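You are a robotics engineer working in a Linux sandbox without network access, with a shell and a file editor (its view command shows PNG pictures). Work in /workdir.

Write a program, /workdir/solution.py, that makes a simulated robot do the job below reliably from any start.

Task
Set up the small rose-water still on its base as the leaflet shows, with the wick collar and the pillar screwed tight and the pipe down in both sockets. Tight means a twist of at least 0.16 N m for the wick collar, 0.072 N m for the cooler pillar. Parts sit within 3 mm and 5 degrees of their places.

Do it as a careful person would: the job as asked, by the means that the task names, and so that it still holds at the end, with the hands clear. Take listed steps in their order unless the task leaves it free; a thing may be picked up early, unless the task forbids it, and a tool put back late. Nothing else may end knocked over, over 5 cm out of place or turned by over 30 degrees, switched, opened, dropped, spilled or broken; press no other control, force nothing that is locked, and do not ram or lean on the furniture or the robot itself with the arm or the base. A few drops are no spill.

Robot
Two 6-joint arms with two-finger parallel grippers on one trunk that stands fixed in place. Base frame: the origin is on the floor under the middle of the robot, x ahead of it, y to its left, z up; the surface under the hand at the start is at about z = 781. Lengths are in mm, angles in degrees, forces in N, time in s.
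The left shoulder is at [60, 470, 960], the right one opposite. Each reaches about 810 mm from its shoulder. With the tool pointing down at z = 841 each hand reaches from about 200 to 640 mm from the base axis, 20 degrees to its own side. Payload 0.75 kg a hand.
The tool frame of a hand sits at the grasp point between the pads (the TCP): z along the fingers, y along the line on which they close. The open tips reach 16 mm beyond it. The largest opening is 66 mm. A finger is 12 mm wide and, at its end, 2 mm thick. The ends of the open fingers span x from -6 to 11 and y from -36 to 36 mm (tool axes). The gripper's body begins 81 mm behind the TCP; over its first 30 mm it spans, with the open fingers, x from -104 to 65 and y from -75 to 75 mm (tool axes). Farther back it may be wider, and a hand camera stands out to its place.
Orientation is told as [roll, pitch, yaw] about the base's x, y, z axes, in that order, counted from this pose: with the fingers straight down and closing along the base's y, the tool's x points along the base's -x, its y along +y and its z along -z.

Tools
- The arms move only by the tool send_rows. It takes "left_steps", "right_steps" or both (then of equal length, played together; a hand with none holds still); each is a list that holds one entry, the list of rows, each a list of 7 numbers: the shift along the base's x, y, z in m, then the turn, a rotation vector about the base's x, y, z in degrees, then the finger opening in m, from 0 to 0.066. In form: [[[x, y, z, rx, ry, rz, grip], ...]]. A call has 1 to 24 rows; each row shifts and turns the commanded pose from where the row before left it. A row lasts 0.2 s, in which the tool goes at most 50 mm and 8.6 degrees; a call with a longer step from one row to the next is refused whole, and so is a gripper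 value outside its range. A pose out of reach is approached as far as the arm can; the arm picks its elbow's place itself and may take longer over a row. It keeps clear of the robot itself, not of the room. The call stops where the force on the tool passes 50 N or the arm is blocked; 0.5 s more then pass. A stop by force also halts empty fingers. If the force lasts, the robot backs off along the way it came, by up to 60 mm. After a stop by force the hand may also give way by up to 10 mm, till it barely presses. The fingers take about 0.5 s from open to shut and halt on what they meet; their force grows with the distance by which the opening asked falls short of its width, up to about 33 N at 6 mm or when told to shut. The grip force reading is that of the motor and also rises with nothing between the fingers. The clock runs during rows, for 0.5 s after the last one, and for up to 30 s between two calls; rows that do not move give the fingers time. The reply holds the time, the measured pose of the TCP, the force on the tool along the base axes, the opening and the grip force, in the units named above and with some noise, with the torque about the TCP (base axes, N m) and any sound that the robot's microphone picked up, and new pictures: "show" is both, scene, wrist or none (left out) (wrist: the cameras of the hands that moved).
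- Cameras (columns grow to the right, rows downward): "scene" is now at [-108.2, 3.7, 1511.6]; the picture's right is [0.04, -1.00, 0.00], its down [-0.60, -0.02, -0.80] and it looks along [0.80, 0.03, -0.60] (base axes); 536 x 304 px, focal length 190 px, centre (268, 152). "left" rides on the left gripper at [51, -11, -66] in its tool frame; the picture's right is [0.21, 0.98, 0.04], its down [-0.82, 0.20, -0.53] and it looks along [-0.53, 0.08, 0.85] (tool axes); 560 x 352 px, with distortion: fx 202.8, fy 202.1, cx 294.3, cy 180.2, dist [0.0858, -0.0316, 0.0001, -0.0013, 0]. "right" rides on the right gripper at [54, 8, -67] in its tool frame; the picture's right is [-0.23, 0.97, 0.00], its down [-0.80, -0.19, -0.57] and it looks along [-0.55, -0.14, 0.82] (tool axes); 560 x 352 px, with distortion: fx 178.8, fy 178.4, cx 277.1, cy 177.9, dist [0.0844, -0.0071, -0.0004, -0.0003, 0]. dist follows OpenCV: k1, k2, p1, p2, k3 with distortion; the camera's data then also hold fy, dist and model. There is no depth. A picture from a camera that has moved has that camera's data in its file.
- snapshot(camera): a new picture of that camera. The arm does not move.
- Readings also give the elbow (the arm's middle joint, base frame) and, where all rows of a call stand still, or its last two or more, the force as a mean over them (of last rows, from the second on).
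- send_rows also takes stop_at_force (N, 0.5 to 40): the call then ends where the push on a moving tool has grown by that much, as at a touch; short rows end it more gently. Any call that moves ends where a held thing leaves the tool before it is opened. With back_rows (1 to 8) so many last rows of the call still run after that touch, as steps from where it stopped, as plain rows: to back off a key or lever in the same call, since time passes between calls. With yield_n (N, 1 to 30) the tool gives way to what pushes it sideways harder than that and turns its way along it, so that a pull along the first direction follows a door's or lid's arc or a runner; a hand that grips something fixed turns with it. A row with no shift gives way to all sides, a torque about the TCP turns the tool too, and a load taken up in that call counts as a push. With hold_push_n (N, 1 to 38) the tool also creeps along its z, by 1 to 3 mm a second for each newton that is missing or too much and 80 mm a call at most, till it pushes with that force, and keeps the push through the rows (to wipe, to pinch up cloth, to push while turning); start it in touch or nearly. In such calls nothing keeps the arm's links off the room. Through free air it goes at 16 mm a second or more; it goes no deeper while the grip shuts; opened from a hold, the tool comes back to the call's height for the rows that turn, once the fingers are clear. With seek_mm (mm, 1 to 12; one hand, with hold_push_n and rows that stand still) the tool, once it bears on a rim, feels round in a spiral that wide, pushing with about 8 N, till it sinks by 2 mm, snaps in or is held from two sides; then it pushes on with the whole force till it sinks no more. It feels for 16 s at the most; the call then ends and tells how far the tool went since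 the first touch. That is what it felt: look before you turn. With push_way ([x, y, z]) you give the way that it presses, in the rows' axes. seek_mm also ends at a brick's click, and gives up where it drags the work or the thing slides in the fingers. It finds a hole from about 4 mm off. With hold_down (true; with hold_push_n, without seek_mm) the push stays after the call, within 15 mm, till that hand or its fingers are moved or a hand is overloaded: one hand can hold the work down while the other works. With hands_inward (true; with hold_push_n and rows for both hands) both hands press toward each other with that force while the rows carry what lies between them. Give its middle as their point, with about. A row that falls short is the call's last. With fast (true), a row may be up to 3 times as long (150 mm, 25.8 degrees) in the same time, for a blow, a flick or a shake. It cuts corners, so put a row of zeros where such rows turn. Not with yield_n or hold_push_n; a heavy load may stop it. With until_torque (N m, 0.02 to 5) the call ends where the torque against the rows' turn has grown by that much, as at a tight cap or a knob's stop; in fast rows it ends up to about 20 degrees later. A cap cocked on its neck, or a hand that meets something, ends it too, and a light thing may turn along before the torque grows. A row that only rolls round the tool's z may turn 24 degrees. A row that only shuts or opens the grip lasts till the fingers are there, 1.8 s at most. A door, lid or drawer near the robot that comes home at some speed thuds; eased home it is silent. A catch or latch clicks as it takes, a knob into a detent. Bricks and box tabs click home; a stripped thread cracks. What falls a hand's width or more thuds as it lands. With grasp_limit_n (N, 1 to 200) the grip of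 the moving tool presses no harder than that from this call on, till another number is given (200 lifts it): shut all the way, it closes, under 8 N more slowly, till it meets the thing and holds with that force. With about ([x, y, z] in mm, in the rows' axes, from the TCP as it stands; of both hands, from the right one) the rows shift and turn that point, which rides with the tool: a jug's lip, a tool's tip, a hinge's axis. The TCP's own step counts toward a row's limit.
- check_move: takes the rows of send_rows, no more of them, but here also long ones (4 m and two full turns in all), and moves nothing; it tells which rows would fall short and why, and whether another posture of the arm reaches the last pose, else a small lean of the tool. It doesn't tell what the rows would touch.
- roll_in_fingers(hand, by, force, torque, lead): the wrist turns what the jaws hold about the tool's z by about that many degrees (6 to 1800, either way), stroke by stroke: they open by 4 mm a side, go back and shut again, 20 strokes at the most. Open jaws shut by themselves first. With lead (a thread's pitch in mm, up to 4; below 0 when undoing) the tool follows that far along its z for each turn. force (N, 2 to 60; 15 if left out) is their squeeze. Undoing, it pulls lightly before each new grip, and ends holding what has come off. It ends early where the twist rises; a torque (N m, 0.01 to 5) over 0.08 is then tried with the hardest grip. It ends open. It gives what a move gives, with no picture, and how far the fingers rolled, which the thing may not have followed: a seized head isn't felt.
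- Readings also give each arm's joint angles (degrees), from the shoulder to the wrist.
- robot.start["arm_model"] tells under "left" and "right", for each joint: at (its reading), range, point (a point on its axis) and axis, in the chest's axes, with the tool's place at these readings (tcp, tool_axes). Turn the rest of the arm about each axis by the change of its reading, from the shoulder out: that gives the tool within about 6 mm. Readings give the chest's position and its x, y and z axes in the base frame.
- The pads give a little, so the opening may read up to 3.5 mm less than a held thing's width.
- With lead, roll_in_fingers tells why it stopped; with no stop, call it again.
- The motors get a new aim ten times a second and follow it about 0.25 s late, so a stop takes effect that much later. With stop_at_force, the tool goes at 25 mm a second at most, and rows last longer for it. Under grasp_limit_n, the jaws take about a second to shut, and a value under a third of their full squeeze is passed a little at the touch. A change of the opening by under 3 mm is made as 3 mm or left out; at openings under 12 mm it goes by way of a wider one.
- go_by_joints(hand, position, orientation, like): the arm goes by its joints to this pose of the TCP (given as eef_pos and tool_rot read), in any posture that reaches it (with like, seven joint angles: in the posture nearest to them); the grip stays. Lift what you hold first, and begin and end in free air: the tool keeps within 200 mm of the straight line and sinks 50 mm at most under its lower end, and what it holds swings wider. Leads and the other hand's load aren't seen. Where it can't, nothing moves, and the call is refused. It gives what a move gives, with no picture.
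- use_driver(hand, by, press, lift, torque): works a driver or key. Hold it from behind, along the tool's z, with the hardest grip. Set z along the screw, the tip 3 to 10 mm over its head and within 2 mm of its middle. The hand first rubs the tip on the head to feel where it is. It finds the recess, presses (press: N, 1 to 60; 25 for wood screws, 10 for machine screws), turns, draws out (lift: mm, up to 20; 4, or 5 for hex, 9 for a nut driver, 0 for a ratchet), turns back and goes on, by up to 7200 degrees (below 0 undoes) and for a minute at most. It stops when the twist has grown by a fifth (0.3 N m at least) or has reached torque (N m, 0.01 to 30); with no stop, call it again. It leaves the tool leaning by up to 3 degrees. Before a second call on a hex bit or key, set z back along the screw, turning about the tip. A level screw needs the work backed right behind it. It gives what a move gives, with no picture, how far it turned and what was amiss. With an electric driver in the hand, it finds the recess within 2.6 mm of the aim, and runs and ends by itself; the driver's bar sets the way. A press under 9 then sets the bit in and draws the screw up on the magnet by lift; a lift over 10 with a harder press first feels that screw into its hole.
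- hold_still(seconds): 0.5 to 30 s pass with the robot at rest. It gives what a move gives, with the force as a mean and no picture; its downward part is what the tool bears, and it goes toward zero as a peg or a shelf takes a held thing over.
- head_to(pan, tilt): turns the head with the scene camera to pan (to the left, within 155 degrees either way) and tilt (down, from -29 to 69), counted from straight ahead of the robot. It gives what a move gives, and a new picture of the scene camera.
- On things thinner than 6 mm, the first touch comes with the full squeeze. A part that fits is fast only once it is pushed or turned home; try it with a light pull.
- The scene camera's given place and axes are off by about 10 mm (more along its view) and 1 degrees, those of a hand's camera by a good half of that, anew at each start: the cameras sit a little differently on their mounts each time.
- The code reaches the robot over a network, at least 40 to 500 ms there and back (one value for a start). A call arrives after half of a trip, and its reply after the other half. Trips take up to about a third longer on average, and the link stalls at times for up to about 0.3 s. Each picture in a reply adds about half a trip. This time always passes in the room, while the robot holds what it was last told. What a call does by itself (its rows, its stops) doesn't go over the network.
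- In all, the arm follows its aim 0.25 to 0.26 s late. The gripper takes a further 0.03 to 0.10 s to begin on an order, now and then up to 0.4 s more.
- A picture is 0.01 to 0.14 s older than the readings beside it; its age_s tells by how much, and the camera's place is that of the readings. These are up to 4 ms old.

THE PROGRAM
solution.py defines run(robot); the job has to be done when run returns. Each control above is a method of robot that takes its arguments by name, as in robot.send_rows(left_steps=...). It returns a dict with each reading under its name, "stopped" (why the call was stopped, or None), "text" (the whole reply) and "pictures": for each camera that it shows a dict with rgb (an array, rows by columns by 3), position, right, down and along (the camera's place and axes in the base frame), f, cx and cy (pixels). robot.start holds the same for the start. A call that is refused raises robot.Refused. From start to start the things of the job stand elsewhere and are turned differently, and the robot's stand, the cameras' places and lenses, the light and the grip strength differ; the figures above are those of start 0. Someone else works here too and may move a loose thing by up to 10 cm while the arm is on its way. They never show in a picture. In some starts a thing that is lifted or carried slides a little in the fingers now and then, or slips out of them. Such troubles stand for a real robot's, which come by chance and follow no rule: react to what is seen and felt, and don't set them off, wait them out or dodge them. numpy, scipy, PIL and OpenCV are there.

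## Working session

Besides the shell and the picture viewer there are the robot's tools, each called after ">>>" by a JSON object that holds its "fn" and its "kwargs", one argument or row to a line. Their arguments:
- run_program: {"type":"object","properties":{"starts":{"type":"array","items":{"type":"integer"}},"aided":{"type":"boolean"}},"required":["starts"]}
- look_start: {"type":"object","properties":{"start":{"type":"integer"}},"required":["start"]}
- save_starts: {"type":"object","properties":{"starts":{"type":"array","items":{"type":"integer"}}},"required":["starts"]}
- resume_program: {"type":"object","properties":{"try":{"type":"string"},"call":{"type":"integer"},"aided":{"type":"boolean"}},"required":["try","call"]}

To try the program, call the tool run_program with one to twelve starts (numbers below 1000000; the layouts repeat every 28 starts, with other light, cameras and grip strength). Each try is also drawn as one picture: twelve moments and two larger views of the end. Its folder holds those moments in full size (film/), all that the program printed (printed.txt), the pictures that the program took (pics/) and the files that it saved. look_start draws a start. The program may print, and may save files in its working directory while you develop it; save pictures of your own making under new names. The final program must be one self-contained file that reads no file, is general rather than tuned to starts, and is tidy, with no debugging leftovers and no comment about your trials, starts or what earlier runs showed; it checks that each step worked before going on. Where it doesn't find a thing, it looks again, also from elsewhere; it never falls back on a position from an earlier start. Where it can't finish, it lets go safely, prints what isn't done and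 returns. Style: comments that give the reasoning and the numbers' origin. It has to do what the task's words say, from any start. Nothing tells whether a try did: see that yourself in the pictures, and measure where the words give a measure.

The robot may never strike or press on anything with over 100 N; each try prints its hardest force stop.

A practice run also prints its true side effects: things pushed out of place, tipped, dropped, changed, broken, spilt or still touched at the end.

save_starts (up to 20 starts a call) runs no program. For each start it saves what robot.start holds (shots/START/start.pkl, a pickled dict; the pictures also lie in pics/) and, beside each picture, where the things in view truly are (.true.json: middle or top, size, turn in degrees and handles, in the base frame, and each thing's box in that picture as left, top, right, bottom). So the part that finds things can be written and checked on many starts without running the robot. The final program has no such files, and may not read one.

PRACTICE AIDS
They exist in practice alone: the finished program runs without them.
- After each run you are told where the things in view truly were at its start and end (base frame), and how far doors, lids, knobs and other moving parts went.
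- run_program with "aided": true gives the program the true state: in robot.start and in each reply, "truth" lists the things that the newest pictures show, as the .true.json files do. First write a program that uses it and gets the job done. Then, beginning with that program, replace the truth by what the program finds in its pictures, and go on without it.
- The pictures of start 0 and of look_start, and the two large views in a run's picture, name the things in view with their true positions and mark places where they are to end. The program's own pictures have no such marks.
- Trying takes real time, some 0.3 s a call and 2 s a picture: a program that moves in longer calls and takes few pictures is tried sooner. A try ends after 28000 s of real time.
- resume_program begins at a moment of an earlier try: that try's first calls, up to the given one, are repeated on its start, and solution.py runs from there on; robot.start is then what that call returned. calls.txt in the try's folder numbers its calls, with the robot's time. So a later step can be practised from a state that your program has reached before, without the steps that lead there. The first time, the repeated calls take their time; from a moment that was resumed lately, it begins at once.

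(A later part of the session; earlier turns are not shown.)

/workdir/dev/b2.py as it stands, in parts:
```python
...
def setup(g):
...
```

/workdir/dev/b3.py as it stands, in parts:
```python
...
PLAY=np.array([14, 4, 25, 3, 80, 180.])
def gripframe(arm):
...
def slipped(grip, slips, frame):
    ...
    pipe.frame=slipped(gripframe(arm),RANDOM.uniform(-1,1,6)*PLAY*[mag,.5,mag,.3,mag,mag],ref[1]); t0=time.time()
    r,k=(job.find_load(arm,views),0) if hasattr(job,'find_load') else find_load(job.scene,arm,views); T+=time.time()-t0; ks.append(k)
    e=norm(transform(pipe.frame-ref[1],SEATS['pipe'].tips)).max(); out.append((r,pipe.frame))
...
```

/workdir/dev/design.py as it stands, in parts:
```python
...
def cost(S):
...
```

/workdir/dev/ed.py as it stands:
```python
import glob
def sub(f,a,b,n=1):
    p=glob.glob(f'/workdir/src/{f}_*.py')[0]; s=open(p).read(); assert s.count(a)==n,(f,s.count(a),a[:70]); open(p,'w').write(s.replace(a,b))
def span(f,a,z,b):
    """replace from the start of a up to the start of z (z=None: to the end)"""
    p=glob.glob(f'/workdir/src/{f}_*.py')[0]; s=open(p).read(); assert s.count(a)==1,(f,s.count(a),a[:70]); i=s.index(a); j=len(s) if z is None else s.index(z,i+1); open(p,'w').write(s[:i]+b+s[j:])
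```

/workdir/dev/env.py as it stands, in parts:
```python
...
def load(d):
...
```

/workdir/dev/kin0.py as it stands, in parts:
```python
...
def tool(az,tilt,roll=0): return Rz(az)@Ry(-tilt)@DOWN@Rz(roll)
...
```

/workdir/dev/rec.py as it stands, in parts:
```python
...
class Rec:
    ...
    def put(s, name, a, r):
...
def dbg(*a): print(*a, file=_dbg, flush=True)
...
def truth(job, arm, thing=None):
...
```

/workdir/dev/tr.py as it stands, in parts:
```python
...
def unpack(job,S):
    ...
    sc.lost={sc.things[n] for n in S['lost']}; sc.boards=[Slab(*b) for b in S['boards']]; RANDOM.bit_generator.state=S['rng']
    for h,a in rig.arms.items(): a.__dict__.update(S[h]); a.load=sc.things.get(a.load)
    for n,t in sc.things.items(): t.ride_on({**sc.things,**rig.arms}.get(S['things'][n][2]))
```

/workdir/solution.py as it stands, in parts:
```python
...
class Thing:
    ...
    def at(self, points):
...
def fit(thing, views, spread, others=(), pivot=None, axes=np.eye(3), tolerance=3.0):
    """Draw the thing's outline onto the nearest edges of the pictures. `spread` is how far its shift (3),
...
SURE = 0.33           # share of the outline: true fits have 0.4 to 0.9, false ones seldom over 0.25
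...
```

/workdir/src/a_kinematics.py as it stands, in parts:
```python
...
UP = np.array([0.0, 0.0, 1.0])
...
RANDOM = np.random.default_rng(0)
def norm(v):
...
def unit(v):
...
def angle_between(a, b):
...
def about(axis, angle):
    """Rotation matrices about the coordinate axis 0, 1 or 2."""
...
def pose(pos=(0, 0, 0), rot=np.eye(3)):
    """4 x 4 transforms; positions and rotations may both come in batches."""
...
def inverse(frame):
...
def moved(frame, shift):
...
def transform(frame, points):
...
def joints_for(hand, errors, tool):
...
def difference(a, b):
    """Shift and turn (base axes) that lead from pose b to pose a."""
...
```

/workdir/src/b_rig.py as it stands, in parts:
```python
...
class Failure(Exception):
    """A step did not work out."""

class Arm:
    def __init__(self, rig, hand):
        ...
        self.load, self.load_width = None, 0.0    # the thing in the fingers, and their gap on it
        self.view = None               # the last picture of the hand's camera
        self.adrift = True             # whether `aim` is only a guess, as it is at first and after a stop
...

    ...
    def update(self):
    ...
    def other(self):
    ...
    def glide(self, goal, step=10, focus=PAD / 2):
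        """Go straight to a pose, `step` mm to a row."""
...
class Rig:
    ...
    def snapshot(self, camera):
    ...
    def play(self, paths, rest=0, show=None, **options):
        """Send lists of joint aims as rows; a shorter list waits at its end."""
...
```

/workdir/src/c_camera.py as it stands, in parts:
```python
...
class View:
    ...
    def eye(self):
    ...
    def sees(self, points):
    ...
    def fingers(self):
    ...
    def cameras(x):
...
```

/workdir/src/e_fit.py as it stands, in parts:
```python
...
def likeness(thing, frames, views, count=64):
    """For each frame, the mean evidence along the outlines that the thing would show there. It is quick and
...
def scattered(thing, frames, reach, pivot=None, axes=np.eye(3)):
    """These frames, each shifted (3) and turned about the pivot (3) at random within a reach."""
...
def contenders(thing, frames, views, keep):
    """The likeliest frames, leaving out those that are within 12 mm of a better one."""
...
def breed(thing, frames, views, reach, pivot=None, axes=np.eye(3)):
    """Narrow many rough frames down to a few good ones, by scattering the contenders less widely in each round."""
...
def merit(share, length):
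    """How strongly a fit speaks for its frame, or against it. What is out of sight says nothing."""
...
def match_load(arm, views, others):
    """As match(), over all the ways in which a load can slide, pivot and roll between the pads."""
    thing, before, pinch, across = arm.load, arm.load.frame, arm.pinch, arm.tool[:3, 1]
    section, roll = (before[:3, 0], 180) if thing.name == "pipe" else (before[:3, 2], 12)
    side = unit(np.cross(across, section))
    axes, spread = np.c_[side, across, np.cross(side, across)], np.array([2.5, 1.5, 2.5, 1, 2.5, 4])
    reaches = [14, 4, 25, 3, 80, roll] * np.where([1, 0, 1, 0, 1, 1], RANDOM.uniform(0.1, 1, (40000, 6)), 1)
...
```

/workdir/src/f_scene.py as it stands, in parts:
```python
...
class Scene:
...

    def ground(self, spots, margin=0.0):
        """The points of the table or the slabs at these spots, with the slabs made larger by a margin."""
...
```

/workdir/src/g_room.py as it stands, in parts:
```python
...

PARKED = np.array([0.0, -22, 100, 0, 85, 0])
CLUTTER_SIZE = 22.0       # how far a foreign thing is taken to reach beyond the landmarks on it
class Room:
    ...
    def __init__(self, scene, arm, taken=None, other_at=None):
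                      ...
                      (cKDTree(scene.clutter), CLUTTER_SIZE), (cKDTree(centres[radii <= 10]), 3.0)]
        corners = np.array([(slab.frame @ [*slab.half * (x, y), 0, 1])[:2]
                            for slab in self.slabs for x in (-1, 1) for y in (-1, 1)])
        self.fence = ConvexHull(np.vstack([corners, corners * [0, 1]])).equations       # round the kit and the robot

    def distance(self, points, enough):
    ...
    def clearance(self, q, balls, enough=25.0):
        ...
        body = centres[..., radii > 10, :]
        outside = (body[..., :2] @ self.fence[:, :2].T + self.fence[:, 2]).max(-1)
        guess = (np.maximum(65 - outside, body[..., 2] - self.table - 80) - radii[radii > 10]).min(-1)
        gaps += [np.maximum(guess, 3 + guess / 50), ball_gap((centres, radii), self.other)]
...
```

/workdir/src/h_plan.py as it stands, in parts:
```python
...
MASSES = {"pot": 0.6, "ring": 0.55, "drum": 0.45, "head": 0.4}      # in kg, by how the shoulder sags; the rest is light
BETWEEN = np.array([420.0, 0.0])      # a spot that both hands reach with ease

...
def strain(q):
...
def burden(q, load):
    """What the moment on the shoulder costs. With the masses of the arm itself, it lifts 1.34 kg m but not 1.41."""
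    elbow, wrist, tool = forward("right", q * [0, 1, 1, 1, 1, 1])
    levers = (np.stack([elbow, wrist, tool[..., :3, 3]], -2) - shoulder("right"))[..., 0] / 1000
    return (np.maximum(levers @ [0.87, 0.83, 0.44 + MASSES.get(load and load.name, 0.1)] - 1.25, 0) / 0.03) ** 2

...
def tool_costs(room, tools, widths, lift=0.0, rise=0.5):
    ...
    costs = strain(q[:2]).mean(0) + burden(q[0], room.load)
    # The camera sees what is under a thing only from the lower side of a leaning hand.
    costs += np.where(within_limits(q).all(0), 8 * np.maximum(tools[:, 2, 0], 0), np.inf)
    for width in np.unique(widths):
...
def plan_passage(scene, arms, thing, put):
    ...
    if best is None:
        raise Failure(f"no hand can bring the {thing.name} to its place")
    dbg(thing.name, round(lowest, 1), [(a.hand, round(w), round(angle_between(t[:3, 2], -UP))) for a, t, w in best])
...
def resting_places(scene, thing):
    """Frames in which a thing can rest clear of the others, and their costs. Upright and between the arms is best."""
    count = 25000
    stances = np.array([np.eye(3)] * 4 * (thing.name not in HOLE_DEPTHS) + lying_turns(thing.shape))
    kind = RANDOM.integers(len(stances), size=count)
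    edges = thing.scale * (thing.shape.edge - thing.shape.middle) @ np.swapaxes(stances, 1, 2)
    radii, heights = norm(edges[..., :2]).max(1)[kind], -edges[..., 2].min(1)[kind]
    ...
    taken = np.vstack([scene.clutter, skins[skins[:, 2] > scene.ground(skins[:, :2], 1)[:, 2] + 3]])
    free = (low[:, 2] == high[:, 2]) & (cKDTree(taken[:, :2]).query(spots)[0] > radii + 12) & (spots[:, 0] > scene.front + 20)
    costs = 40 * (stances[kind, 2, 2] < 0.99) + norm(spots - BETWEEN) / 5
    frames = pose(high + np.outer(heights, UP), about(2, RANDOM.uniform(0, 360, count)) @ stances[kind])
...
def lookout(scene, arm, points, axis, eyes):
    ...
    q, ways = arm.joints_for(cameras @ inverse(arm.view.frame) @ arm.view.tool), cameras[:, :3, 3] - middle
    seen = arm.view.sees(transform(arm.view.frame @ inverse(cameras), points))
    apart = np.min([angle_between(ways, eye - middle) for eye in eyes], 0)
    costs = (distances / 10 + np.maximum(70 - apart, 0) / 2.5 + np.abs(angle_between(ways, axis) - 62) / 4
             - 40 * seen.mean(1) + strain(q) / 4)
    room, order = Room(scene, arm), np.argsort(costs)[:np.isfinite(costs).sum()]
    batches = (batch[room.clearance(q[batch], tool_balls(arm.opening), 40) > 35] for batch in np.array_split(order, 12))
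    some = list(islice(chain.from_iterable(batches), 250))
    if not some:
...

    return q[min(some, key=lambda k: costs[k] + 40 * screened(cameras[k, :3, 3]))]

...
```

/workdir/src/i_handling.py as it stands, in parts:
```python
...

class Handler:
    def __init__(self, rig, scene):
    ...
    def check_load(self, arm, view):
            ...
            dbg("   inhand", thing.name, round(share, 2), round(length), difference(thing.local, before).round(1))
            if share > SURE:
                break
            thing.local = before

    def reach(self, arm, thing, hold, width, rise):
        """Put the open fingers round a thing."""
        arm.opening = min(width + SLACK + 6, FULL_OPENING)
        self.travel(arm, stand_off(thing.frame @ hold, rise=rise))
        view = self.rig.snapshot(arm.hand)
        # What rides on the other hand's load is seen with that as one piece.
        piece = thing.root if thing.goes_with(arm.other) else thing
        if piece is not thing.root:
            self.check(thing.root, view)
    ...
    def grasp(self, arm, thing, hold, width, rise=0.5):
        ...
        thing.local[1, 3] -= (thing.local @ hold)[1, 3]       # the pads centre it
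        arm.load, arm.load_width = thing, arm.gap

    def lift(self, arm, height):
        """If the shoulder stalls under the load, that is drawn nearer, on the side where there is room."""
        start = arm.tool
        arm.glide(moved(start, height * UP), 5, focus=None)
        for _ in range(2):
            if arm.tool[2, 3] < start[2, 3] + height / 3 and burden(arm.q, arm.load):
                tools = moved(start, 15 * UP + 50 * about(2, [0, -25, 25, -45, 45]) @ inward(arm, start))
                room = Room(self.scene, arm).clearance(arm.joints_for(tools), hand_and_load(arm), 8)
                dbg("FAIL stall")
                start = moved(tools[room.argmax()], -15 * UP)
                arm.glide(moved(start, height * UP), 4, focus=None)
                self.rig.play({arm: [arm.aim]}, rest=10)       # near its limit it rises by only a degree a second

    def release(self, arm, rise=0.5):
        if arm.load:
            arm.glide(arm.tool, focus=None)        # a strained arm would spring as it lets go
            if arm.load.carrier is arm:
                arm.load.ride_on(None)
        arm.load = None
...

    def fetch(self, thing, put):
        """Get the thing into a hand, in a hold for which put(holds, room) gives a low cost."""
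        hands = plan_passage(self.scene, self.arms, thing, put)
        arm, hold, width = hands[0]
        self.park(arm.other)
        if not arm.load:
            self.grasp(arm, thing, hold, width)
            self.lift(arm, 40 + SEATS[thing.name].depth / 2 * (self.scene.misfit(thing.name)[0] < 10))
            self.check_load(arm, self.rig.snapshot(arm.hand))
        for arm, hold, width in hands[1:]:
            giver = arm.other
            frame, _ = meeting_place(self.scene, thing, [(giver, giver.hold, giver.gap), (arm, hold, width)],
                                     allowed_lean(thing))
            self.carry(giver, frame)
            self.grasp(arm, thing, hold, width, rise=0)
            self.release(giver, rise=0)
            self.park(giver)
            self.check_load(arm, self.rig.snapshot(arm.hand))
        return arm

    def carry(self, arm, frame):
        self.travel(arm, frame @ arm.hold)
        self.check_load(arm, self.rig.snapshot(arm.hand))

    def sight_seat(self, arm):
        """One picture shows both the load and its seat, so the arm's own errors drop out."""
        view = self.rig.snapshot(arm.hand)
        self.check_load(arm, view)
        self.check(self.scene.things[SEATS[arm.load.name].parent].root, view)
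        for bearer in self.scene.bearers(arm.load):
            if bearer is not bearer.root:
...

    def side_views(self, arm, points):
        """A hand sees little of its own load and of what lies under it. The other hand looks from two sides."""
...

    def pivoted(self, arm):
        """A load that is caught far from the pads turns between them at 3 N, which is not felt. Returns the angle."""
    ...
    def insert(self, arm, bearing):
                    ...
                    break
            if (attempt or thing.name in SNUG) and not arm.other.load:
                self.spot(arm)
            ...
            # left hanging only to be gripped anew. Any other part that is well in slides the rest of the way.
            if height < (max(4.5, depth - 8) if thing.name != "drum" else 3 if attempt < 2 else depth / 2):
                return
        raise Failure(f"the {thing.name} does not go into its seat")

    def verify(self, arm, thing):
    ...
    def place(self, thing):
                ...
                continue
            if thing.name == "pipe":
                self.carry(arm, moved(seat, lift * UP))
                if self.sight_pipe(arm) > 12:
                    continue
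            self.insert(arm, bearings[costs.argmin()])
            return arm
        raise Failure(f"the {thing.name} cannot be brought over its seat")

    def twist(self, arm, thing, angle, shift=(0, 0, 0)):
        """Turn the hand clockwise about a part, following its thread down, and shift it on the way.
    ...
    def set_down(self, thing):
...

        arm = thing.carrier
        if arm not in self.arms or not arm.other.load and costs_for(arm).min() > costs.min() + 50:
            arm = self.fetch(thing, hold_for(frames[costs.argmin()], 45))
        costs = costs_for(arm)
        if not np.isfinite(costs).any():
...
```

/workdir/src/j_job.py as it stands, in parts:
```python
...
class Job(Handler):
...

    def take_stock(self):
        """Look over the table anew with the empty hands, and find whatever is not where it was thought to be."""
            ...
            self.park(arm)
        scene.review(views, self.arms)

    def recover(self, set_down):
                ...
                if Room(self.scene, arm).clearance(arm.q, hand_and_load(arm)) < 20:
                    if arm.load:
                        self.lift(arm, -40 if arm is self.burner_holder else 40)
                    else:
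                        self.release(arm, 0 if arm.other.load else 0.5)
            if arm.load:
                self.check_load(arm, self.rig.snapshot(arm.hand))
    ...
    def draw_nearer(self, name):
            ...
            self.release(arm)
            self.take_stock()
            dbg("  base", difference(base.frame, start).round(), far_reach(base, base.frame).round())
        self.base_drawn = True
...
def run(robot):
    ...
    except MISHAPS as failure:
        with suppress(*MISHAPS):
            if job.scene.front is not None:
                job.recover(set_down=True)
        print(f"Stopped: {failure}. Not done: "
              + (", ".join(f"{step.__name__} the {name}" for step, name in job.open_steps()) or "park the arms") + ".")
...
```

```bash
cd /workdir && cp -r src old/src11 && cd dev && cat > e2.py <<'E'
from ed import *
# 1
sub('j','def take_stock(self):','def take_stock(self, sought=None):')
sub('j','scene.review(views, self.arms)','scene.review(views, self.arms, sought)')
sub('j','''                    self.take_stock()
                else:''','''                    self.take_stock(self.scene.things[name])
                else:''')
# 2
sub('h','BETWEEN = np.array([420.0, 0.0])','BETWEEN = np.array([395.0, 0.0])')
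sub('h','it lifts 1.34 kg m but not 1.41."""','it lifts 1.34 kg m but not 1.37."""')
sub('h','- 1.25, 0) / 0.03) ** 2','- 1.25, 0) / 0.02) ** 2')
sub('h','''    # The camera sees what is under a thing only''','''    # A thing may turn out to lie a little otherwise, so each joint should have some degrees to spare.
    spare = np.minimum(q - JOINT_LIMITS[0], JOINT_LIMITS[1] - q).min(0) / [5, 4, 12, 5, 5, 6]
    costs += np.where(spare > 0, 20 * np.maximum(1 - spare, 0) ** 2, np.inf).sum(1)
    # The camera sees what is under a thing only''')
sub('h','costs += np.where(within_limits(q).all(0), 8 * np.maximum(tools[:, 2, 0], 0), np.inf)','costs += 8 * np.maximum(tools[:, 2, 0], 0)')
sub('g','''        corners = np.array([(slab.frame @ [*slab.half * (x, y), 0, 1])[:2]
                            for slab in self.slabs for x in (-1, 1) for y in (-1, 1)])
        self.fence = ConvexHull(np.vstack([corners, corners * [0, 1]])).equations       # round the kit and the robot
''','''        self.fence = ConvexHull(np.vstack([scene.corners(), scene.corners() * [0, 1]]))       # round the kit and the robot
''')
sub('g','''        outside = (body[..., :2] @ self.fence[:, :2].T + self.fence[:, 2]).max(-1)
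        guess = (np.maximum(65 - outside, body''','''        guess = (np.maximum(65 - outside(self.fence, body), body''')
sub('g','''PARKED = np.array(''','''def outside(hull, points):
    return (points[..., :2] @ hull.equations[:, :2].T + hull.equations[:, 2]).max(-1)


PARKED = np.array(''')
sub('f','''    def ground(self, spots''','''    def corners(self):
        return np.array([(slab.frame @ [*slab.half * (x, y), 0, 1])[:2]
                         for slab in self.slabs() for x in (-1, 1) for y in (-1, 1)])

    def ground(self, spots''')
sub('h','''    free = (low[:, 2] == high[:, 2]) & (cKDTree(taken[:, :2]).query(spots)[0] > radii + 12) & (spots[:, 0] > scene.front + 20)
''','''    free = ((low[:, 2] == high[:, 2]) & (cKDTree(taken[:, :2]).query(spots)[0] > radii + 12)
            & (outside(ConvexHull(scene.corners()), spots) < -radii))       # only there the table is known to be
''')
span('h','''    seen = arm.view.sees(transform(arm.view.frame @ inverse(cameras), points))''','''    room, order = Room(scene, arm)''','''    seen = arm.view.sees(transform(arm.view.frame @ inverse(cameras), points))
    apart = np.min([angle_between(ways, eye - middle) for eye in eyes], 0)
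    # A long thing that is seen end on shows as little as one that is far away.
    remoteness = norm(points.std(0)) / norm(unit(points - cameras[:, None, :3, 3]).std(1))
    costs = (remoteness / 12 + np.maximum(70 - apart, 0) / 2.5 + np.abs(angle_between(ways, axis) - 62) / 4
             - 80 * seen.mean(1) + strain(q) / 4)
''')
sub('h','costs[k] + 40 * screened(','costs[k] + 60 * screened(')
# 3
sub('i','''        view = self.rig.snapshot(arm.hand)
        # What rides on''','''        view = self.rig.snapshot(arm.hand)
        if rise and self.scene.turn_over(thing, [view]):
            raise Failure(f"the {thing.name} lies the other way round")
        # What rides on''')
# 4
span('i','''    def lift(self, arm, height):''','''    def release(''','''    def lift(self, arm, height):
        """If the shoulder stalls under the load, that is first drawn nearer, on the side where there is room."""
        start = arm.tool
        for _ in range(4):
            arm.glide(moved(start, height * UP), 5, focus=None)
            if burden(arm.q, arm.load):
                self.rig.play({arm: [arm.aim]}, rest=10)       # near its limit it rises by only a degree a second
            if arm.tool[2, 3] > start[2, 3] + height / 3 or arm.load.name not in MASSES:
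                return
            dbg("FAIL stall")
            tools = moved(start, 4 * UP + 35 * about(2, [0, -25, 25, -45, 45]) @ inward(arm, start))
            room = Room(self.scene, arm).clearance(arm.joints_for(moved(tools, 11 * UP)), hand_and_load(arm), 8)
            arm.glide(start, focus=None)
            start = tools[room.argmax()]
            arm.glide(start, 3, focus=None)
        raise Failure(f"the {arm.load.name} does not come up")

''')
# 5
sub('b','''        self.view = None  ''','''        self.unsure = False            # whether the load may lie otherwise in the fingers than is thought
        self.view = None  ''')
span('i','''            if share > SURE:
                break
            thing.local = before
''','''    def reach(''','''            if share > SURE:
                break
            thing.local = before
        arm.unsure |= share <= SURE or norm(difference(thing.local, before)) > 4

''')
sub('i','arm.load, arm.load_width = thing, arm.gap','arm.load, arm.load_width, arm.unsure = thing, arm.gap, False')
span('i','''    def fetch(self, thing, put):''','''    def carry(''','''    def fetch(self, thing, put):
        """Get the thing into a hand, in a hold for which put(holds, room) gives a low cost."""
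        hands = plan_passage(self.scene, self.arms, thing, put)
        arm, hold, width = hands[0]
        self.park(arm.other)
        if not arm.load:
            self.grasp(arm, thing, hold, width)
            self.lift(arm, 40 + SEATS[thing.name].depth / 2 * (self.scene.misfit(thing.name)[0] < 10))
            self.check_load(arm, self.rig.snapshot(arm.hand))
        for (giver, planned, _), (arm, hold, width) in zip(hands, hands[1:]):
            frame, _ = meeting_place(self.scene, thing, [(giver, planned, giver.gap), (arm, hold, width)], allowed_lean(thing))
            self.carry(giver, frame @ planned @ inverse(giver.hold))
            if giver.unsure:
                self.sight_load(giver, [])
            if norm(difference(giver.hold, planned)) > 15:
                return self.fetch(thing, put)
            self.grasp(arm, thing, hold, width, rise=0)
            self.release(giver, rise=0)
            self.park(giver)
            self.check_load(arm, self.rig.snapshot(arm.hand))
        return arm

''')
span('i','''    def side_views(self, arm, points):''','''    def pivoted(''','''    def side_view(self, arm, views, points):
        """A hand sees little of its own load and of what lies under it, so the other hand looks."""
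        self.travel(arm.other, lookout(self.scene, arm.other, points, UP, [view.eye for view in views or [arm.view]]))
        self.add_view(arm.other, views, self.scene.things["base"])

    def sight_load(self, arm, views):
        """Add to these views till they show, from three sides or more, how a load lies in the fingers. Tells if they do."""
        thing, before, pinch = arm.load, arm.load.frame, arm.load.scale * arm.pinch
        share = length = 0
        while len(views) < 5 and merit(share, length) < 200:
            self.side_view(arm, views, thing.at(RANDOM.choice(thing.shape.skin, 24)))
            if len(views) > 2:
                thing.frame = before
                share, length = match_load(arm, views, self.scene.others(thing))
                dbg("   sight", thing.name, round(share, 2), round(length), difference(thing.frame @ pose(pinch), before @ pose(pinch)).round(1))
                if share < SURE:
                    thing.frame = before
        self.park(arm.other)
        # The two arms disagree by up to 3 mm about where a point is. Only what is beyond that has slid in the fingers.
        shift = np.clip((before - thing.frame)[:3] @ [*pinch, 1], -3, 3)
        for seen in (thing, self.scene.things["base"], *views):
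            seen.frame = moved(seen.frame, shift)
        arm.unsure = False
        truth(self, arm)  # dbg
        return share >= SURE

    def spot(self, arm):
        """Measure the gap between a load and its seat with the other hand's camera."""
        scene, thing, hold, tips, views = self.scene, arm.load, arm.hold, SEATS[arm.load.name].tips, []
        for _ in range(2):
            self.side_view(arm, views, thing.at((tips[:, None] + about(2, BEARINGS[::4]) @ [9, 0, -8]).reshape(-1, 3)))
        if not self.sight_load(arm, views) or norm(difference(arm.hold, hold)) > 25:
            raise Failure(f"the {thing.name} has shifted in the fingers")
        for view in views:
            view.focus = thing.at(tips - 8 * UP)
        for piece in (thing, *scene.bearers(thing)):
            b = piece.frame  # dbg
            fit(piece, views, [1, 1, 1, 0, 0, 0, 0], scene.others(piece), tolerance=2)
            dbg("   near", piece.name, np.round(fit(piece, views, [0] * 7, scene.others(piece)), 2), difference(piece.frame, b).round(1))
        dbg("   spot", [round(norm(v.eye - thing.middle)) for v in views], "off", difference(inverse(scene.seat(thing.name)) @ thing.frame @ pose(thing.scale * thing.shape.middle), pose(thing.scale * thing.shape.middle)).round(1))

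    def legs_are_in(self, arm):
        """The pipe would fall if it were let go with a leg on or beside its socket, 14 mm or more from home."""
        pipe = arm.load
        return self.sight_load(arm, []) and norm(transform(pipe.frame - self.scene.seat("pipe"), SEATS["pipe"].tips)).max() < 11

''')
sub('i','if (attempt or thing.name in SNUG) and not arm.other.load:','if (attempt or arm.unsure or thing.name in SNUG) and not arm.other.load:')
sub('i','''else depth / 2):
                return
''','''else depth / 2):
                if thing.name != "pipe" or self.legs_are_in(arm):
                    return
''')
span('i','''            if thing.name == "pipe":
                self.carry(arm, moved(seat''','''            self.insert(arm, bearings''','''            if thing.name == "pipe":
                self.carry(arm, moved(seat, lift * UP))
                hold, views = arm.hold, []
                if not self.sight_load(arm, views):
                    raise Failure("it is not clear how the pipe lies in the fingers")
                self.scene.turn_pipe("pipe tip", views)       # only now both legs show in full
                if norm(difference(arm.hold, hold)) > 15:
                    continue
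''')
E
python3 e2.py && echo ok
```

```text
ok
```

```bash
cd /workdir/dev && cat > e3.py <<'E'
from ed import *
span('i','''        for (giver, planned, _), (arm, hold, width) in zip''','''            self.grasp(arm, thing, hold, width, rise=0)''','''        for (giver, planned, _), (arm, hold, width) in zip(hands, hands[1:]):
            if norm(difference(giver.hold, planned)) > SHIFTED:
                return self.fetch(thing, put)
            frame, _ = meeting_place(self.scene, thing, [(giver, giver.hold, giver.gap), (arm, hold, width)],
                                     allowed_lean(thing))
            self.carry(giver, frame)
''')
span('i','''    def carry(self, arm, frame):''','''    def sight_seat(''','''    def carry(self, arm, frame):
        hold = arm.hold
        self.travel(arm, frame @ hold)
        self.check_load(arm, self.rig.snapshot(arm.hand))
        if arm.unsure and not arm.other.load:
            self.sight_load(arm, [])
        if norm(difference(arm.hold, hold)) > SHIFTED:
            raise Failure(f"the {arm.load.name} has shifted in the fingers")

''')
sub('i','class Handler:','''SHIFTED = 16.0       # by so many mm or degrees a load may move in the fingers before the plan for it is void


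class Handler:''')
sub('i','norm(difference(arm.hold, hold)) > 25:','norm(difference(arm.hold, hold)) > 1.5 * SHIFTED:')
sub('i','norm(difference(arm.hold, hold)) > 15:','norm(difference(arm.hold, hold)) > SHIFTED:')
sub('i','''                self.carry(arm, moved(seat, lift * UP))
                hold, views = arm.hold, []
''','''                hold, views = arm.hold, []
                self.travel(arm, moved(seat, lift * UP) @ hold)
''')
sub('e','''    section, roll = (before[:3, 0], 180) if thing.name == "pipe" else (before[:3, 2], 12)
''','''    section, roll = (before[:3, 0], 180) if thing.name == "pipe" else (before[:3, 2], 0 if thing.shape.round else 12)
''')
sub('e','np.array([2.5, 1.5, 2.5, 1, 2.5, 4])','np.array([2.5, 1.5, 2.5, 1, 2.5, min(roll, 4)])')
sub('b','''class Arm:''','''class NoPlan(Failure):
    """A step was not begun, as there is no way to do it."""


class Arm:''')
sub('h','raise Failure(f"no hand can bring','raise NoPlan(f"no hand can bring')
span('i','''        arm = thing.carrier
        if arm not in self.arms or''','''        costs = costs_for(arm)''','''        put = hold_for(frames[costs.argmin()], 45)
        arm = thing.carrier if thing.carrier in self.arms else self.fetch(thing, put)
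        if not arm.other.load and costs_for(arm).min() > costs.min() + 50:
            with suppress(NoPlan):
                arm = self.fetch(thing, put)
''')
sub('h','''    """Frames in which a thing can rest clear of the others, and their costs. Upright and between the arms is best."""
    count = 25000
    stances = np.array([np.eye(3)] * 4 * (thing.name not in HOLE_DEPTHS) + lying_turns(thing.shape))
''','''    """Frames in which a thing can rest clear of the others, and their costs. Upright and between the arms is best.
    The last resort is to put it down as it is, and let it tip over."""
    count = 25000
    stances = np.array([thing.frame[:3, :3]] + [np.eye(3)] * 4 * (thing.name not in HOLE_DEPTHS) + lying_turns(thing.shape))
''')
sub('h','costs = 40 * (stances[kind, 2, 2] < 0.99) + norm','costs = 200 * (kind == 0) + 40 * (stances[kind, 2, 2] < 0.99) + norm')
sub('j','''            if arm.load:
                self.check_load(arm, self.rig.snapshot(arm.hand))
            self.park(arm)
''','''            if arm.load:
                self.check_load(arm, self.rig.snapshot(arm.hand))
                arm.unsure = True
            self.park(arm)
''')
span('j','''        with suppress(*MISHAPS):
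            if job.scene.front''','''        print(f"Stopped''','''        for _ in range(3 * (job.scene.front is not None)):
            with suppress(*MISHAPS):
                job.recover(set_down=True)
                break
''')
E
python3 e3.py && sed -i 's/a.__dict__.update(S\[h\])/a.__dict__.update({"unsure":False,**S[h]})/' tr.py && cd .. && python3 dev/build.py rec && (OMP_NUM_THREADS=1 timeout 560 python3 dev/mock.py 3 > /tmp/a.txt 2>&1 & OMP_NUM_THREADS=1 timeout 560 python3 dev/mock.py 17:drum > /tmp/b.txt 2>&1; wait; cat /tmp/a.txt /tmp/b.txt | grep -v "^Seated\|^Tightened")
```

```text
## 3
The still is set up.
   1222 sim s 92 s 456 MB; not home: []
## 17:drum
   DROP drum [597. -86. 811.] 90.0
Starting over with the drum: the drum has slipped out of the fingers.
The still is set up.
   1428 sim s 128 s 542 MB; not home: []
```

```bash
cd /workdir/dev && sed -i "s/r,k=(job.find_load(arm,views),0) if hasattr(job,'find_load') else find_load(job.scene,arm,views)/r,k=match_load(arm,views,job.scene.others(pipe)),0/" b3.py && (OMP_NUM_THREADS=1 timeout 560 python3 b3.py 0.1 > /tmp/a.txt 2>&1 & OMP_NUM_THREADS=1 timeout 560 python3 b3.py 0.6 > /tmp/b.txt 2>&1; wait; cut -c1-140 /tmp/a.txt /tmp/b.txt)
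```

```text
1 041s12 err 12.3 [  0.67 551.56] [  0.72 568.55] WORSE yaw 3.0 tilt 1.0 1
6 041s16 err 12.0 [  0.43 726.38] [  0.56 782.7 ] WORSE yaw -4.5 tilt 4.0 5
11 041s17 err 12.4 [  0.61 589.07] [  0.58 694.52] WORSE yaw -3.5 tilt 3.0 1
13 041s21 err 3.5 [  0.59 768.87] [  0.6  764.23] WORSE yaw 0.5 tilt 0.0 1
14 041s21 err 3.2 [  0.54 921.01] [  0.57 916.48] WORSE yaw -0.5 tilt 2.0 1
15 041s5 err 13.3 [  0.54 628.65] [  0.57 752.27] WORSE yaw -2.5 tilt 4.0 1
26 042s19 err 10.8 [  0.68 650.5 ] [  0.7  653.21] WORSE yaw 0.0 tilt 2.0 1
35 043s28 err 10.7 [  0.76 678.28] [  0.56 714.82]  yaw 0.5 tilt 1.0 3
36 043s28 err 12.2 [  0.87 133.05] [  0.86 132.53]  yaw 10.0 tilt 162.0 3
42 043s35 err 11.9 [  0.63 521.09] [  0.88 436.61] WORSE yaw -0.5 tilt 1.0 1
44 043s37 err 2.7 [  0.71 640.51] [  0.69 628.36]  yaw 0.5 tilt 2.0 2
46 043s41 err 3.8 [  0.6  321.37] [  0.61 317.24] WORSE yaw 5.0 tilt 91.0 1
48 043s44 err 11.3 [  0.75 386.  ] [  0.75 508.59] WORSE yaw 4.0 tilt 1.0 1
52 045s42 err 6.0 [  0.64 465.19] [  0.69 424.81] WORSE yaw -0.0 tilt 3.0 1
55 045s49 err 11.0 [  0.43 178.5 ] [  0.42 174.7 ]  yaw -5.5 tilt 48.0 15
61 045s72 err 38.0 [  0.45 736.25] [  0.64 771.28] WORSE yaw 6.5 tilt 10.0 1
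62 045s72 err 3.1 [  0.74 300.61] [  0.76 291.98] WORSE yaw -1.0 tilt 7.0 5
68 045s80 err 11.5 [  0.74 489.88] [  0.72 459.61]  yaw -0.0 tilt 1.0 1
bad 13 time 1.4815243154332258 [69]
1 041s12 err 20.1 [  0.55 543.25] [  0.72 568.55] WORSE yaw 2.5 tilt 13.0 1
3 041s15 err 3.8 [  0.65 638.45] [  0.66 632.61] WORSE yaw 0.5 tilt 1.0 0
5 041s16 err 54.6 [  0.65 451.41] [  0.71 494.2 ] WORSE yaw -18.0 tilt 6.0 2
6 041s16 err 138.6 [  0.45 419.99] [  0.56 782.7 ] WORSE yaw 1.5 tilt 128.0 5
7 041s16 err 134.4 [  0.5 135.5] [  0.71 480.85] WORSE yaw 4.0 tilt 130.0 2
8 041s16 err 9.0 [  0.55 739.14] [  0.65 715.49] WORSE yaw 1.0 tilt 11.0 2
9 041s16 err 72.0 [  0.53 298.37] [  0.45 599.3 ] WORSE yaw -17.0 tilt 89.0 3
10 041s16 err 3.2 [  0.62 784.99] [  0.65 803.07] WORSE yaw 0.5 tilt 1.0 1
11 041s17 err 13.8 [  0.57 536.39] [  0.58 694.52] WORSE yaw -0.5 tilt 1.0 1
13 041s21 err 3.9 [  0.58 768.22] [  0.6  764.23] WORSE yaw 0.5 tilt 0.0 1
14 041s21 err 3.0 [  0.55 923.5 ] [  0.57 916.48] WORSE yaw -0.5 tilt 3.0 1
15 041s5 err 34.6 [  0.36 672.12] [  0.57 752.27] WORSE yaw 10.0 tilt 2.0 1
16 041s6 err 9.3 [  0.51 678.27] [  0.65 635.89] WORSE yaw -3.0 tilt 2.0 0
18 042s1 err 127.8 [  0.43 751.05] [  0.63 956.48] WORSE yaw -1.5 tilt 123.0 1
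22 042s10 err 3.2 [  0.61 915.68] [  0.61 912.88] WORSE yaw 2.0 tilt 7.0 7
26 042s19 err 2.7 [  0.7  665.01] [  0.7  653.21] WORSE yaw -1.0 tilt 1.0 1
31 042s25 err 13.2 [  0.43 826.32] [  0.54 908.04] WORSE yaw -2.0 tilt 5.0 1
33 042s8 err 17.9 [  0.48 572.94] [  0.61 948.87] WORSE yaw 0.5 tilt 3.0 1
35 043s28 err 10.9 [  0.75 678.37] [  0.56 714.82]  yaw 0.5 tilt 1.0 3
36 043s28 err 36.2 [  0.87 131.03] [  0.86 132.53]  yaw 20.0 tilt 165.0 3
42 043s35 err 31.7 [  0.52 356.37] [  0.88 436.61] WORSE yaw 1.5 tilt 23.0 1
43 043s37 err 138.1 [  0.3  486.77] [  0.68 861.18] WORSE yaw 47.0 tilt 95.0 1
44 043s37 err 150.3 [  0.57 345.33] [  0.69 628.36] WORSE yaw 14.0 tilt 173.0 2
46 043s41 err 20.5 [  0.62 306.94] [  0.61 317.24] WORSE yaw 1.0 tilt 91.0 1
47 043s44 err 162.6 [  0.39 378.13] [   0.68 1067.08] WORSE yaw -5.5 tilt 135.0 4
48 043s44 err 10.9 [  0.65 499.37] [  0.75 508.59] WORSE yaw 4.0 tilt 2.0 1
50 043s55 err 13.4 [  0.6  477.63] [  0.65 464.56] WORSE yaw -4.0 tilt 1.0 1
55 045s49 err 113.7 [0. 0.] [  0.42 174.7 ] WORSE yaw -45.0 tilt 86.0 15
56 045s53 err 3.7 [  0.64 722.76] [  0.7  709.17] WORSE yaw -1.0 tilt 2.0 1
57 045s53 err 3.2 [  0.81 341.89] [  0.87 351.87] WORSE yaw 0.5 tilt 3.0 3
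61 045s72 err 109.6 [  0.45 270.51] [  0.64 771.28] WORSE yaw -11.5 tilt 95.0 1
62 045s72 err 10.1 [  0.75 280.85] [  0.76 291.98] WORSE yaw 2.5 tilt 10.0 5
66 045s80 err 4.4 [   0.53 1009.03] [   0.54 1020.46] WORSE yaw 0.0 tilt 7.0 5
bad 31 time 1.461814286052317 [69]
```

```bash
cd /workdir/dev && sed -i "s/r,k=match_load(arm,views,job.scene.others(pipe)),0/r,k=find_load(job.scene,arm,views) if os.environ.get('OLD') else (match_load(arm,views,job.scene.others(pipe)),0)/" b3.py && (OLD=1 OMP_NUM_THREADS=1 timeout 560 python3 b3.py 0.1 > /tmp/a.txt 2>&1 & OLD=1 OMP_NUM_THREADS=1 timeout 560 python3 b3.py 0.6 > /tmp/b.txt 2>&1; wait; cut -c1-140 /tmp/a.txt /tmp/b.txt); cat b4.py | head -40
```

```text
3 041s15 err 3.1 [  0.65 642.99] [  0.66 632.61] WORSE yaw 0.5 tilt 1.0 0
4 041s15 err 6.5 [  0.65 566.47] [  0.67 539.97] WORSE yaw 1.0 tilt 2.0 1
10 041s16 err 4.3 [  0.62 780.26] [  0.65 803.07] WORSE yaw -1.0 tilt 1.0 1
11 041s17 err 6.3 [  0.58 612.04] [  0.58 694.52] WORSE yaw -4.5 tilt 3.0 1
13 041s21 err 3.5 [  0.55 781.27] [  0.6  764.23] WORSE yaw -1.0 tilt 1.0 1
15 041s5 err 12.7 [  0.53 642.08] [  0.57 752.27] WORSE yaw -2.5 tilt 3.0 1
22 042s10 err 3.0 [  0.61 911.82] [  0.61 912.88] WORSE yaw 2.0 tilt 7.0 7
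26 042s19 err 2.6 [  0.7 663.4] [  0.7  653.21] WORSE yaw -1.0 tilt 1.0 1
27 042s2 err 3.6 [  0.59 812.19] [  0.62 797.18] WORSE yaw 1.0 tilt 1.0 2
35 043s28 err 10.9 [  0.76 675.54] [  0.56 714.82]  yaw 0.5 tilt 1.0 3
36 043s28 err 22.1 [  0.87 131.59] [  0.86 132.53]  yaw 4.5 tilt 173.0 3
38 043s31 err 4.4 [  0.66 688.  ] [  0.66 662.15]  yaw -0.5 tilt 3.0 3
46 043s41 err 13.4 [  0.62 319.21] [  0.61 317.24]  yaw 10.0 tilt 89.0 1
48 043s44 err 6.4 [  0.73 508.41] [  0.75 508.59] WORSE yaw 0.5 tilt 2.0 1
50 043s55 err 6.0 [  0.64 472.04] [  0.65 464.56] WORSE yaw -1.5 tilt 1.0 1
55 045s49 err 10.2 [  0.4  153.66] [  0.42 174.7 ] WORSE yaw -3.0 tilt 56.0 15
57 045s53 err 4.3 [  0.82 361.4 ] [  0.87 351.87] WORSE yaw 0.5 tilt 3.0 3
66 045s80 err 5.6 [   0.53 1012.85] [   0.54 1020.46] WORSE yaw -0.5 tilt 10.0 5
bad 14 time 1.7284003928087759 [ 7  0  9 15 12  9 17]
4 041s15 err 7.0 [  0.65 556.91] [  0.67 539.97] WORSE yaw -0.0 tilt 3.0 1
6 041s16 err 121.8 [  0.45 443.27] [  0.56 782.7 ] WORSE yaw 29.5 tilt 66.0 5
8 041s16 err 7.8 [  0.58 741.19] [  0.65 715.49] WORSE yaw -1.0 tilt 0.0 2
9 041s16 err 90.4 [  0.47 263.63] [  0.45 599.3 ] WORSE yaw -28.0 tilt 88.0 3
10 041s16 err 99.5 [  0.44 647.34] [  0.65 803.07] WORSE yaw -1.5 tilt 79.0 1
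11 041s17 err 21.9 [  0.56 662.34] [  0.58 694.52] WORSE yaw 2.5 tilt 0.0 1
13 041s21 err 125.0 [  0.42 265.8 ] [  0.6  764.23] WORSE yaw 45.0 tilt 116.0 1
14 041s21 err 162.1 [  0.49 629.08] [  0.57 916.48] WORSE yaw -0.5 tilt 178.0 1
16 041s6 err 17.9 [  0.52 498.64] [  0.65 635.89] WORSE yaw 3.0 tilt 5.0 0
18 042s1 err 8.8 [  0.48 925.78] [  0.63 956.48] WORSE yaw -0.5 tilt 2.0 1
19 042s10 err 5.0 [   0.61 1044.74] [   0.6  1045.01]  yaw 0.0 tilt 2.0 1
22 042s10 err 3.0 [  0.61 909.54] [  0.61 912.88] WORSE yaw 2.0 tilt 7.0 7
35 043s28 err 4.5 [  0.53 733.74] [  0.56 714.82] WORSE yaw -3.0 tilt 1.0 3
36 043s28 err 19.1 [  0.86 131.99] [  0.86 132.53] WORSE yaw 5.5 tilt 177.0 3
38 043s31 err 4.5 [  0.65 692.03] [  0.66 662.15] WORSE yaw -0.5 tilt 3.0 3
40 043s32 err 14.5 [  0.51 755.41] [  0.67 793.29] WORSE yaw -3.0 tilt 2.0 1
43 043s37 err 103.8 [  0.33 462.64] [  0.68 861.18] WORSE yaw 4.5 tilt 82.0 1
46 043s41 err 14.9 [  0.62 356.15] [  0.61 317.24]  yaw 10.0 tilt 90.0 1
48 043s44 err 10.7 [  0.76 425.49] [  0.75 508.59] WORSE yaw 4.0 tilt 2.0 1
52 045s42 err 8.4 [  0.67 490.17] [  0.69 424.81]  yaw 3.5 tilt 1.0 1
55 045s49 err 111.3 [  0.13 232.53] [  0.42 174.7 ] WORSE yaw 17.0 tilt 13.0 15
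57 045s53 err 9.5 [  0.66 387.43] [  0.87 351.87] WORSE yaw 2.5 tilt 3.0 3
61 045s72 err 138.4 [  0.59 153.94] [  0.64 771.28] WORSE yaw -1.5 tilt 103.0 1
62 045s72 err 4.7 [  0.76 285.7 ] [  0.76 291.98] WORSE yaw 1.0 tilt 10.0 5
67 045s80 err 18.5 [  0.5 907.1] [  0.64 945.53] WORSE yaw -3.5 tilt 4.0 1
68 045s80 err 13.6 [  0.71 427.41] [  0.72 459.61] WORSE yaw -1.5 tilt 2.0 1
bad 23 time 1.6711122678673787 [ 2  2  7 11 17 10 20]
import pickle,glob
refs=pickle.load(open('refs.pkl','rb'))
for f in glob.glob('out0*.pkl'):
    o=pickle.load(open(f,'rb'))
    if len(o)==len(refs): refs=[max(a,b,key=lambda r:r[0][1]*(r[0][0]-.33)) for a,b in zip(refs,o)]
pickle.dump(refs,open('refs.pkl','wb'))
```

```bash
cd /workdir/dev && cat > b5.py <<'E'
from b3 import *
P=dict(N=30000,H=160,T=2,S=1.0,top=1,rounds=3,hop=1.0); P.update({k:eval(v) for k,v in (a.split('=') for a in sys.argv[2:])}); globals().update(P)
def match_load(arm, views, others):
    thing, before, pinch, across = arm.load, arm.load.frame, arm.pinch, arm.tool[:3, 1]
    section, roll = (before[:3, 0], 180)
    side = unit(np.cross(across, section))
    axes, spread = np.c_[side, across, np.cross(side, across)], np.array([2.5, 1.5, 2.5, 1, 2.5, min(roll, 4)])
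    trials=[]
    def attempt(frame):
        thing.frame=frame
        result = fit(thing, views, [*spread, 0], others, pinch, axes, T)
        trials.append((merit(*result) - min(norm(difference(thing.frame, before)[3:]), 25), result, thing.frame))
        trials.sort(key=lambda t:-t[0])
    attempt(before)
    for share in (0.15,0.5,1,1,1)[:rounds]:
        reach=np.maximum(share*np.array([14, 4, 25, 3, 80, roll]),2.5*spread)
        for frame in breed(thing, scattered(thing, np.array([before] * N), reach, pinch, axes), views, 3*S * spread, pinch, axes): attempt(frame)
    for k in range(H):
        attempt(scattered(thing, trials[RANDOM.integers(top)][2][None], spread*RANDOM.uniform(0.5,2)*hop, pinch, axes)[0])
    _,result,thing.frame=trials[0]
    return result
mag=float(sys.argv[1]); E=[]; t0=time.time()
for i,(g,ref) in enumerate(zip(cases,refs)):
    if ref[0][1]<400: continue
    job,arm,pipe,views,fr=setup(g); pipe.frame=ref[1]
    pipe.frame=slipped(gripframe(arm),np.random.default_rng(i).uniform(-1,1,6)*PLAY*[mag,.5,mag,.3,mag,mag],ref[1])
    r=match_load(arm,views,job.scene.others(pipe))
    E.append((i,norm(transform(pipe.frame-ref[1],SEATS['pipe'].tips)).max(),merit(*ref[0])-merit(*r)))
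E=np.array(E); w=E[:,2]>8
print(sys.argv[1:],len(E),'worse&>3,6,15,40',[int((w&(E[:,1]>t)).sum()) for t in (3,6,15,40)],'loss',E[:,2].mean().round(1),'t',round((time.time()-t0)/len(E),1),E[w&(E[:,1]>6)].astype(int).tolist())
E
export OMP_NUM_THREADS=1; (timeout 570 python3 b5.py 0.1 & timeout 570 python3 b5.py 0.6; wait)
```

```text
['0.6'] 64 worse&>3,6,15,40 [16, 15, 8, 7] loss 23.0 t 4.7 [[0, 13, 136], [6, 126, 137], [7, 134, 155], [8, 8, 33], [9, 76, 28], [13, 115, 174], [15, 13, 55], [20, 10, 79], [26, 119, 174], [40, 13, 27], [42, 14, 66], [48, 9, 48], [61, 148, 189], [64, 136, 298], [68, 28, 19]]
['0.1'] 64 worse&>3,6,15,40 [4, 2, 0, 0] loss -2.6 t 4.8 [[1, 12, 12], [8, 8, 15]]
```

```bash
cd /workdir/dev && python3 - <<'E'
s=open('b5.py').read()
i=s.index('def match_load'); j=s.index('mag=float')
s=s[:i].replace("N=30000,H=160,T=2,S=1.0,top=1,rounds=3,hop=1.0","N=12000,H=120,T=2,K=80,rounds=7,pw=3,G=0.25,st=30,C=32")+'''import inspect
src=open('/workdir/src/e_fit.py').read(); exec(src[src.index('def likeness'):src.index('def likeliest')].replace('seen + 0.25 *','seen + G *'))
def match_load(arm, views, others):
    thing, before, pinch, across = arm.load, arm.load.frame, arm.pinch, arm.tool[:3, 1]
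    section, roll = (before[:3, 0], 180)
    side = unit(np.cross(across, section))
    grip = pose(thing.at(pinch), np.c_[side, across, np.cross(side, across)])
    reach, spread = np.array([14, 5, 25, 3, 80, roll]), np.array([2.5, 1.5, 2.5, 1, 2.5, min(roll, 4)])
    def frames(slips):
        return grip @ pose(slips[:, :3], about(0, slips[:, 3]) @ about(1, slips[:, 4]) @ about(2, slips[:, 5])) @ inverse(grip) @ before
    slips = np.zeros((1, 6))
    for k in range(rounds):
        slips = np.vstack([slips, np.clip(RANDOM.choice(slips, N) + reach * RANDOM.uniform(-1, 1, (N, 6)) * RANDOM.uniform(0.2, 1, (N, 6)) ** (pw*(k+.5)/rounds), -reach, reach)])
        slips = slips[np.argsort(-likeness(thing, frames(slips), views, C))]
        slips = slips[np.sort(np.unique(np.rint(slips[:, 4:] / [4, 12]), axis=0, return_index=True)[1])[:K]]
    starts, trials = [before, *frames(slips[:st])], []
    for k in range(H+st):
        thing.frame = starts[k] if k < len(starts) else scattered(thing, thing.frame[None], spread*RANDOM.uniform(0.5,2), pinch, grip[:3,:3])[0]
        result = fit(thing, views, [*spread, 0], others, pinch, grip[:3,:3], T)
        trials.append((merit(*result) - min(norm(difference(thing.frame, before)[3:]), 25), result, thing.frame))
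        _, result, thing.frame = max(trials, key=lambda trial: trial[0])
    return result
'''+s[j:]
open('b5.py','w').write(s)
E
export OMP_NUM_THREADS=1; (timeout 570 python3 b5.py 0.6 & timeout 570 python3 b5.py 0.6 G=10; wait)
```

```text
['0.6'] 64 worse&>3,6,15,40 [35, 32, 25, 20] loss 74.1 t 3.9 [[0, 145, 241], [1, 11, 22], [5, 135, 152], [6, 109, 131], [7, 129, 151], [8, 9, 24], [9, 68, 19], [10, 117, 188], [11, 71, 87], [12, 10, 116], [13, 142, 176], [15, 13, 65], [20, 11, 38], [25, 163, 214], [26, 131, 157], [31, 19, 110], [37, 182, 311], [39, 108, 314], [40, 35, 178], [41, 14, 128], [42, 22, 88], [43, 164, 309], [44, 30, 110], [48, 126, 184], [52, 102, 99], [53, 6, 34], [54, 126, 150], [59, 143, 185], [61, 149, 185], [63, 115, 201], [64, 196, 318], [68, 23, 23]]
['0.6', 'G=10'] 64 worse&>3,6,15,40 [26, 23, 10, 5] loss 33.7 t 4.3 [[2, 11, 55], [3, 9, 11], [4, 9, 82], [7, 58, 84], [9, 66, 21], [11, 13, 32], [12, 10, 116], [13, 24, 174], [20, 6, 20], [25, 25, 96], [26, 32, 117], [31, 12, 108], [34, 14, 71], [37, 7, 35], [40, 12, 70], [42, 22, 87], [48, 9, 53], [51, 99, 264], [54, 11, 18], [56, 114, 127], [59, 14, 150], [64, 106, 318], [68, 35, 58]]
```

```bash
cd /workdir/dev && sed -i 's/if ref\[0\]\[1\]<400: continue/if ref[0][1]<400 or i not in (0,1,2,3,4,5,6,7,8,11,12,13,15,20,25,26,31,34,37,40,42,48,51,54,56,59,61,64,68): continue/' b5.py; export OMP_NUM_THREADS=1; (timeout 570 python3 b5.py 0.6 G=10 N=30000 rounds=12 K=200 & (timeout 280 python3 b5.py 0.6 G=10 T=5 st=80;  timeout 280 python3 b5.py 0.6 G=10 rounds=20 N=6000 pw=5 K=40 C=64); wait)
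```

```text
['0.6', 'G=10', 'T=5', 'st=80'] 29 worse&>3,6,15,40 [17, 17, 8, 4] loss 55.3 t 5.0 [[4, 13, 67], [7, 63, 92], [12, 10, 120], [13, 100, 208], [15, 10, 9], [20, 11, 37], [26, 32, 108], [31, 12, 107], [34, 21, 77], [37, 7, 35], [40, 12, 69], [42, 22, 87], [54, 11, 11], [56, 113, 127], [59, 10, 151], [64, 113, 291], [68, 27, 43]]
['0.6', 'G=10', 'N=30000', 'rounds=12', 'K=200'] 29 worse&>3,6,15,40 [11, 11, 9, 3] loss 44.9 t 5.8 [[6, 23, 58], [7, 60, 95], [13, 15, 149], [15, 21, 73], [25, 24, 104], [31, 13, 115], [34, 25, 119], [40, 10, 90], [42, 33, 143], [59, 101, 155], [64, 116, 276]]
['0.6', 'G=10', 'rounds=20', 'N=6000', 'pw=5', 'K=40', 'C=64'] 29 worse&>3,6,15,40 [10, 9, 3, 1] loss 30.4 t 4.8 [[8, 9, 63], [13, 15, 110], [15, 12, 67], [25, 24, 100], [31, 6, 49], [40, 12, 71], [42, 11, 75], [59, 11, 151], [64, 108, 285]]
```

```bash
cd /workdir/dev && python3 - <<'E'
s=open('b5.py').read()
i=s.index('def match_load'); j=s.index('mag=float')
s=s[:i].replace("N=12000,H=120,T=2,K=80,rounds=7,pw=3,G=0.25,st=30,C=32","N=6000,T=3,K=5,rounds=30,pw=3,G=10,top=3")+'''def match_load(arm, views, others):
    thing, before, across = arm.load, arm.load.frame, arm.tool[:3, 1]
    section, roll = (0, 180)
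    reach, spread = np.array([14, 5, 25, 3, 80, roll]), np.array([2.5, 1.5, 2.5, 1, 2.5, min(roll, 4), 0])
    trials = []; p0=arm.pinch
    for k in range(rounds):
        side = unit(np.cross(across, thing.frame[:3, section]))
        axes, pinch = np.c_[side, across, np.cross(side, across)], arm.pinch
        frames = scattered(thing, np.array([thing.frame] * N), reach * RANDOM.uniform(0, 1, (N, 6)) ** RANDOM.uniform(0, pw*2, 6), pinch, axes)
        for thing.frame in [thing.frame, *contenders(thing, frames, views, K)]:
            result = fit(thing, views, spread, others, pinch, axes, T)
            d=difference(thing.frame @ pose(p0), before @ pose(p0))
            trials.append((merit(*result) - min(norm(d[3:]), 25) - max(norm(d[:3])-20,0)*5-max(abs(d[:3]@across)-4,0)*10, result, thing.frame))
        trials.sort(key=lambda trial: -trial[0])
        thing.frame = trials[RANDOM.integers(top)][2] if k % 3 else before
    _, result, thing.frame = trials[0]
    return result
'''+s[j:]
open('b5.py','w').write(s)
E
export OMP_NUM_THREADS=1; ((timeout 280 python3 b5.py 0.6; timeout 280 python3 b5.py 0.6 G=0.25) & timeout 570 python3 b5.py 0.6 rounds=60 top=10; wait)
```

```text
['0.6'] 29 worse&>3,6,15,40 [13, 10, 5, 5] loss 44.0 t 4.8 [[7, 11, 17], [8, 10, 41], [13, 117, 174], [20, 8, 30], [25, 165, 248], [26, 137, 141], [34, 7, 23], [40, 101, 212], [59, 10, 43], [64, 152, 330]]
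['0.6', 'rounds=60', 'top=10'] 29 worse&>3,6,15,40 [5, 5, 2, 1] loss 19.1 t 9.6 [[7, 10, 23], [13, 118, 178], [25, 14, 216], [34, 6, 24], [42, 22, 88]]
['0.6', 'G=0.25'] 29 worse&>3,6,15,40 [13, 10, 5, 5] loss 44.0 t 5.1 [[7, 11, 17], [8, 10, 41], [13, 117, 174], [20, 8, 30], [25, 165, 248], [26, 137, 141], [34, 7, 23], [40, 101, 212], [59, 10, 43], [64, 152, 330]]
```

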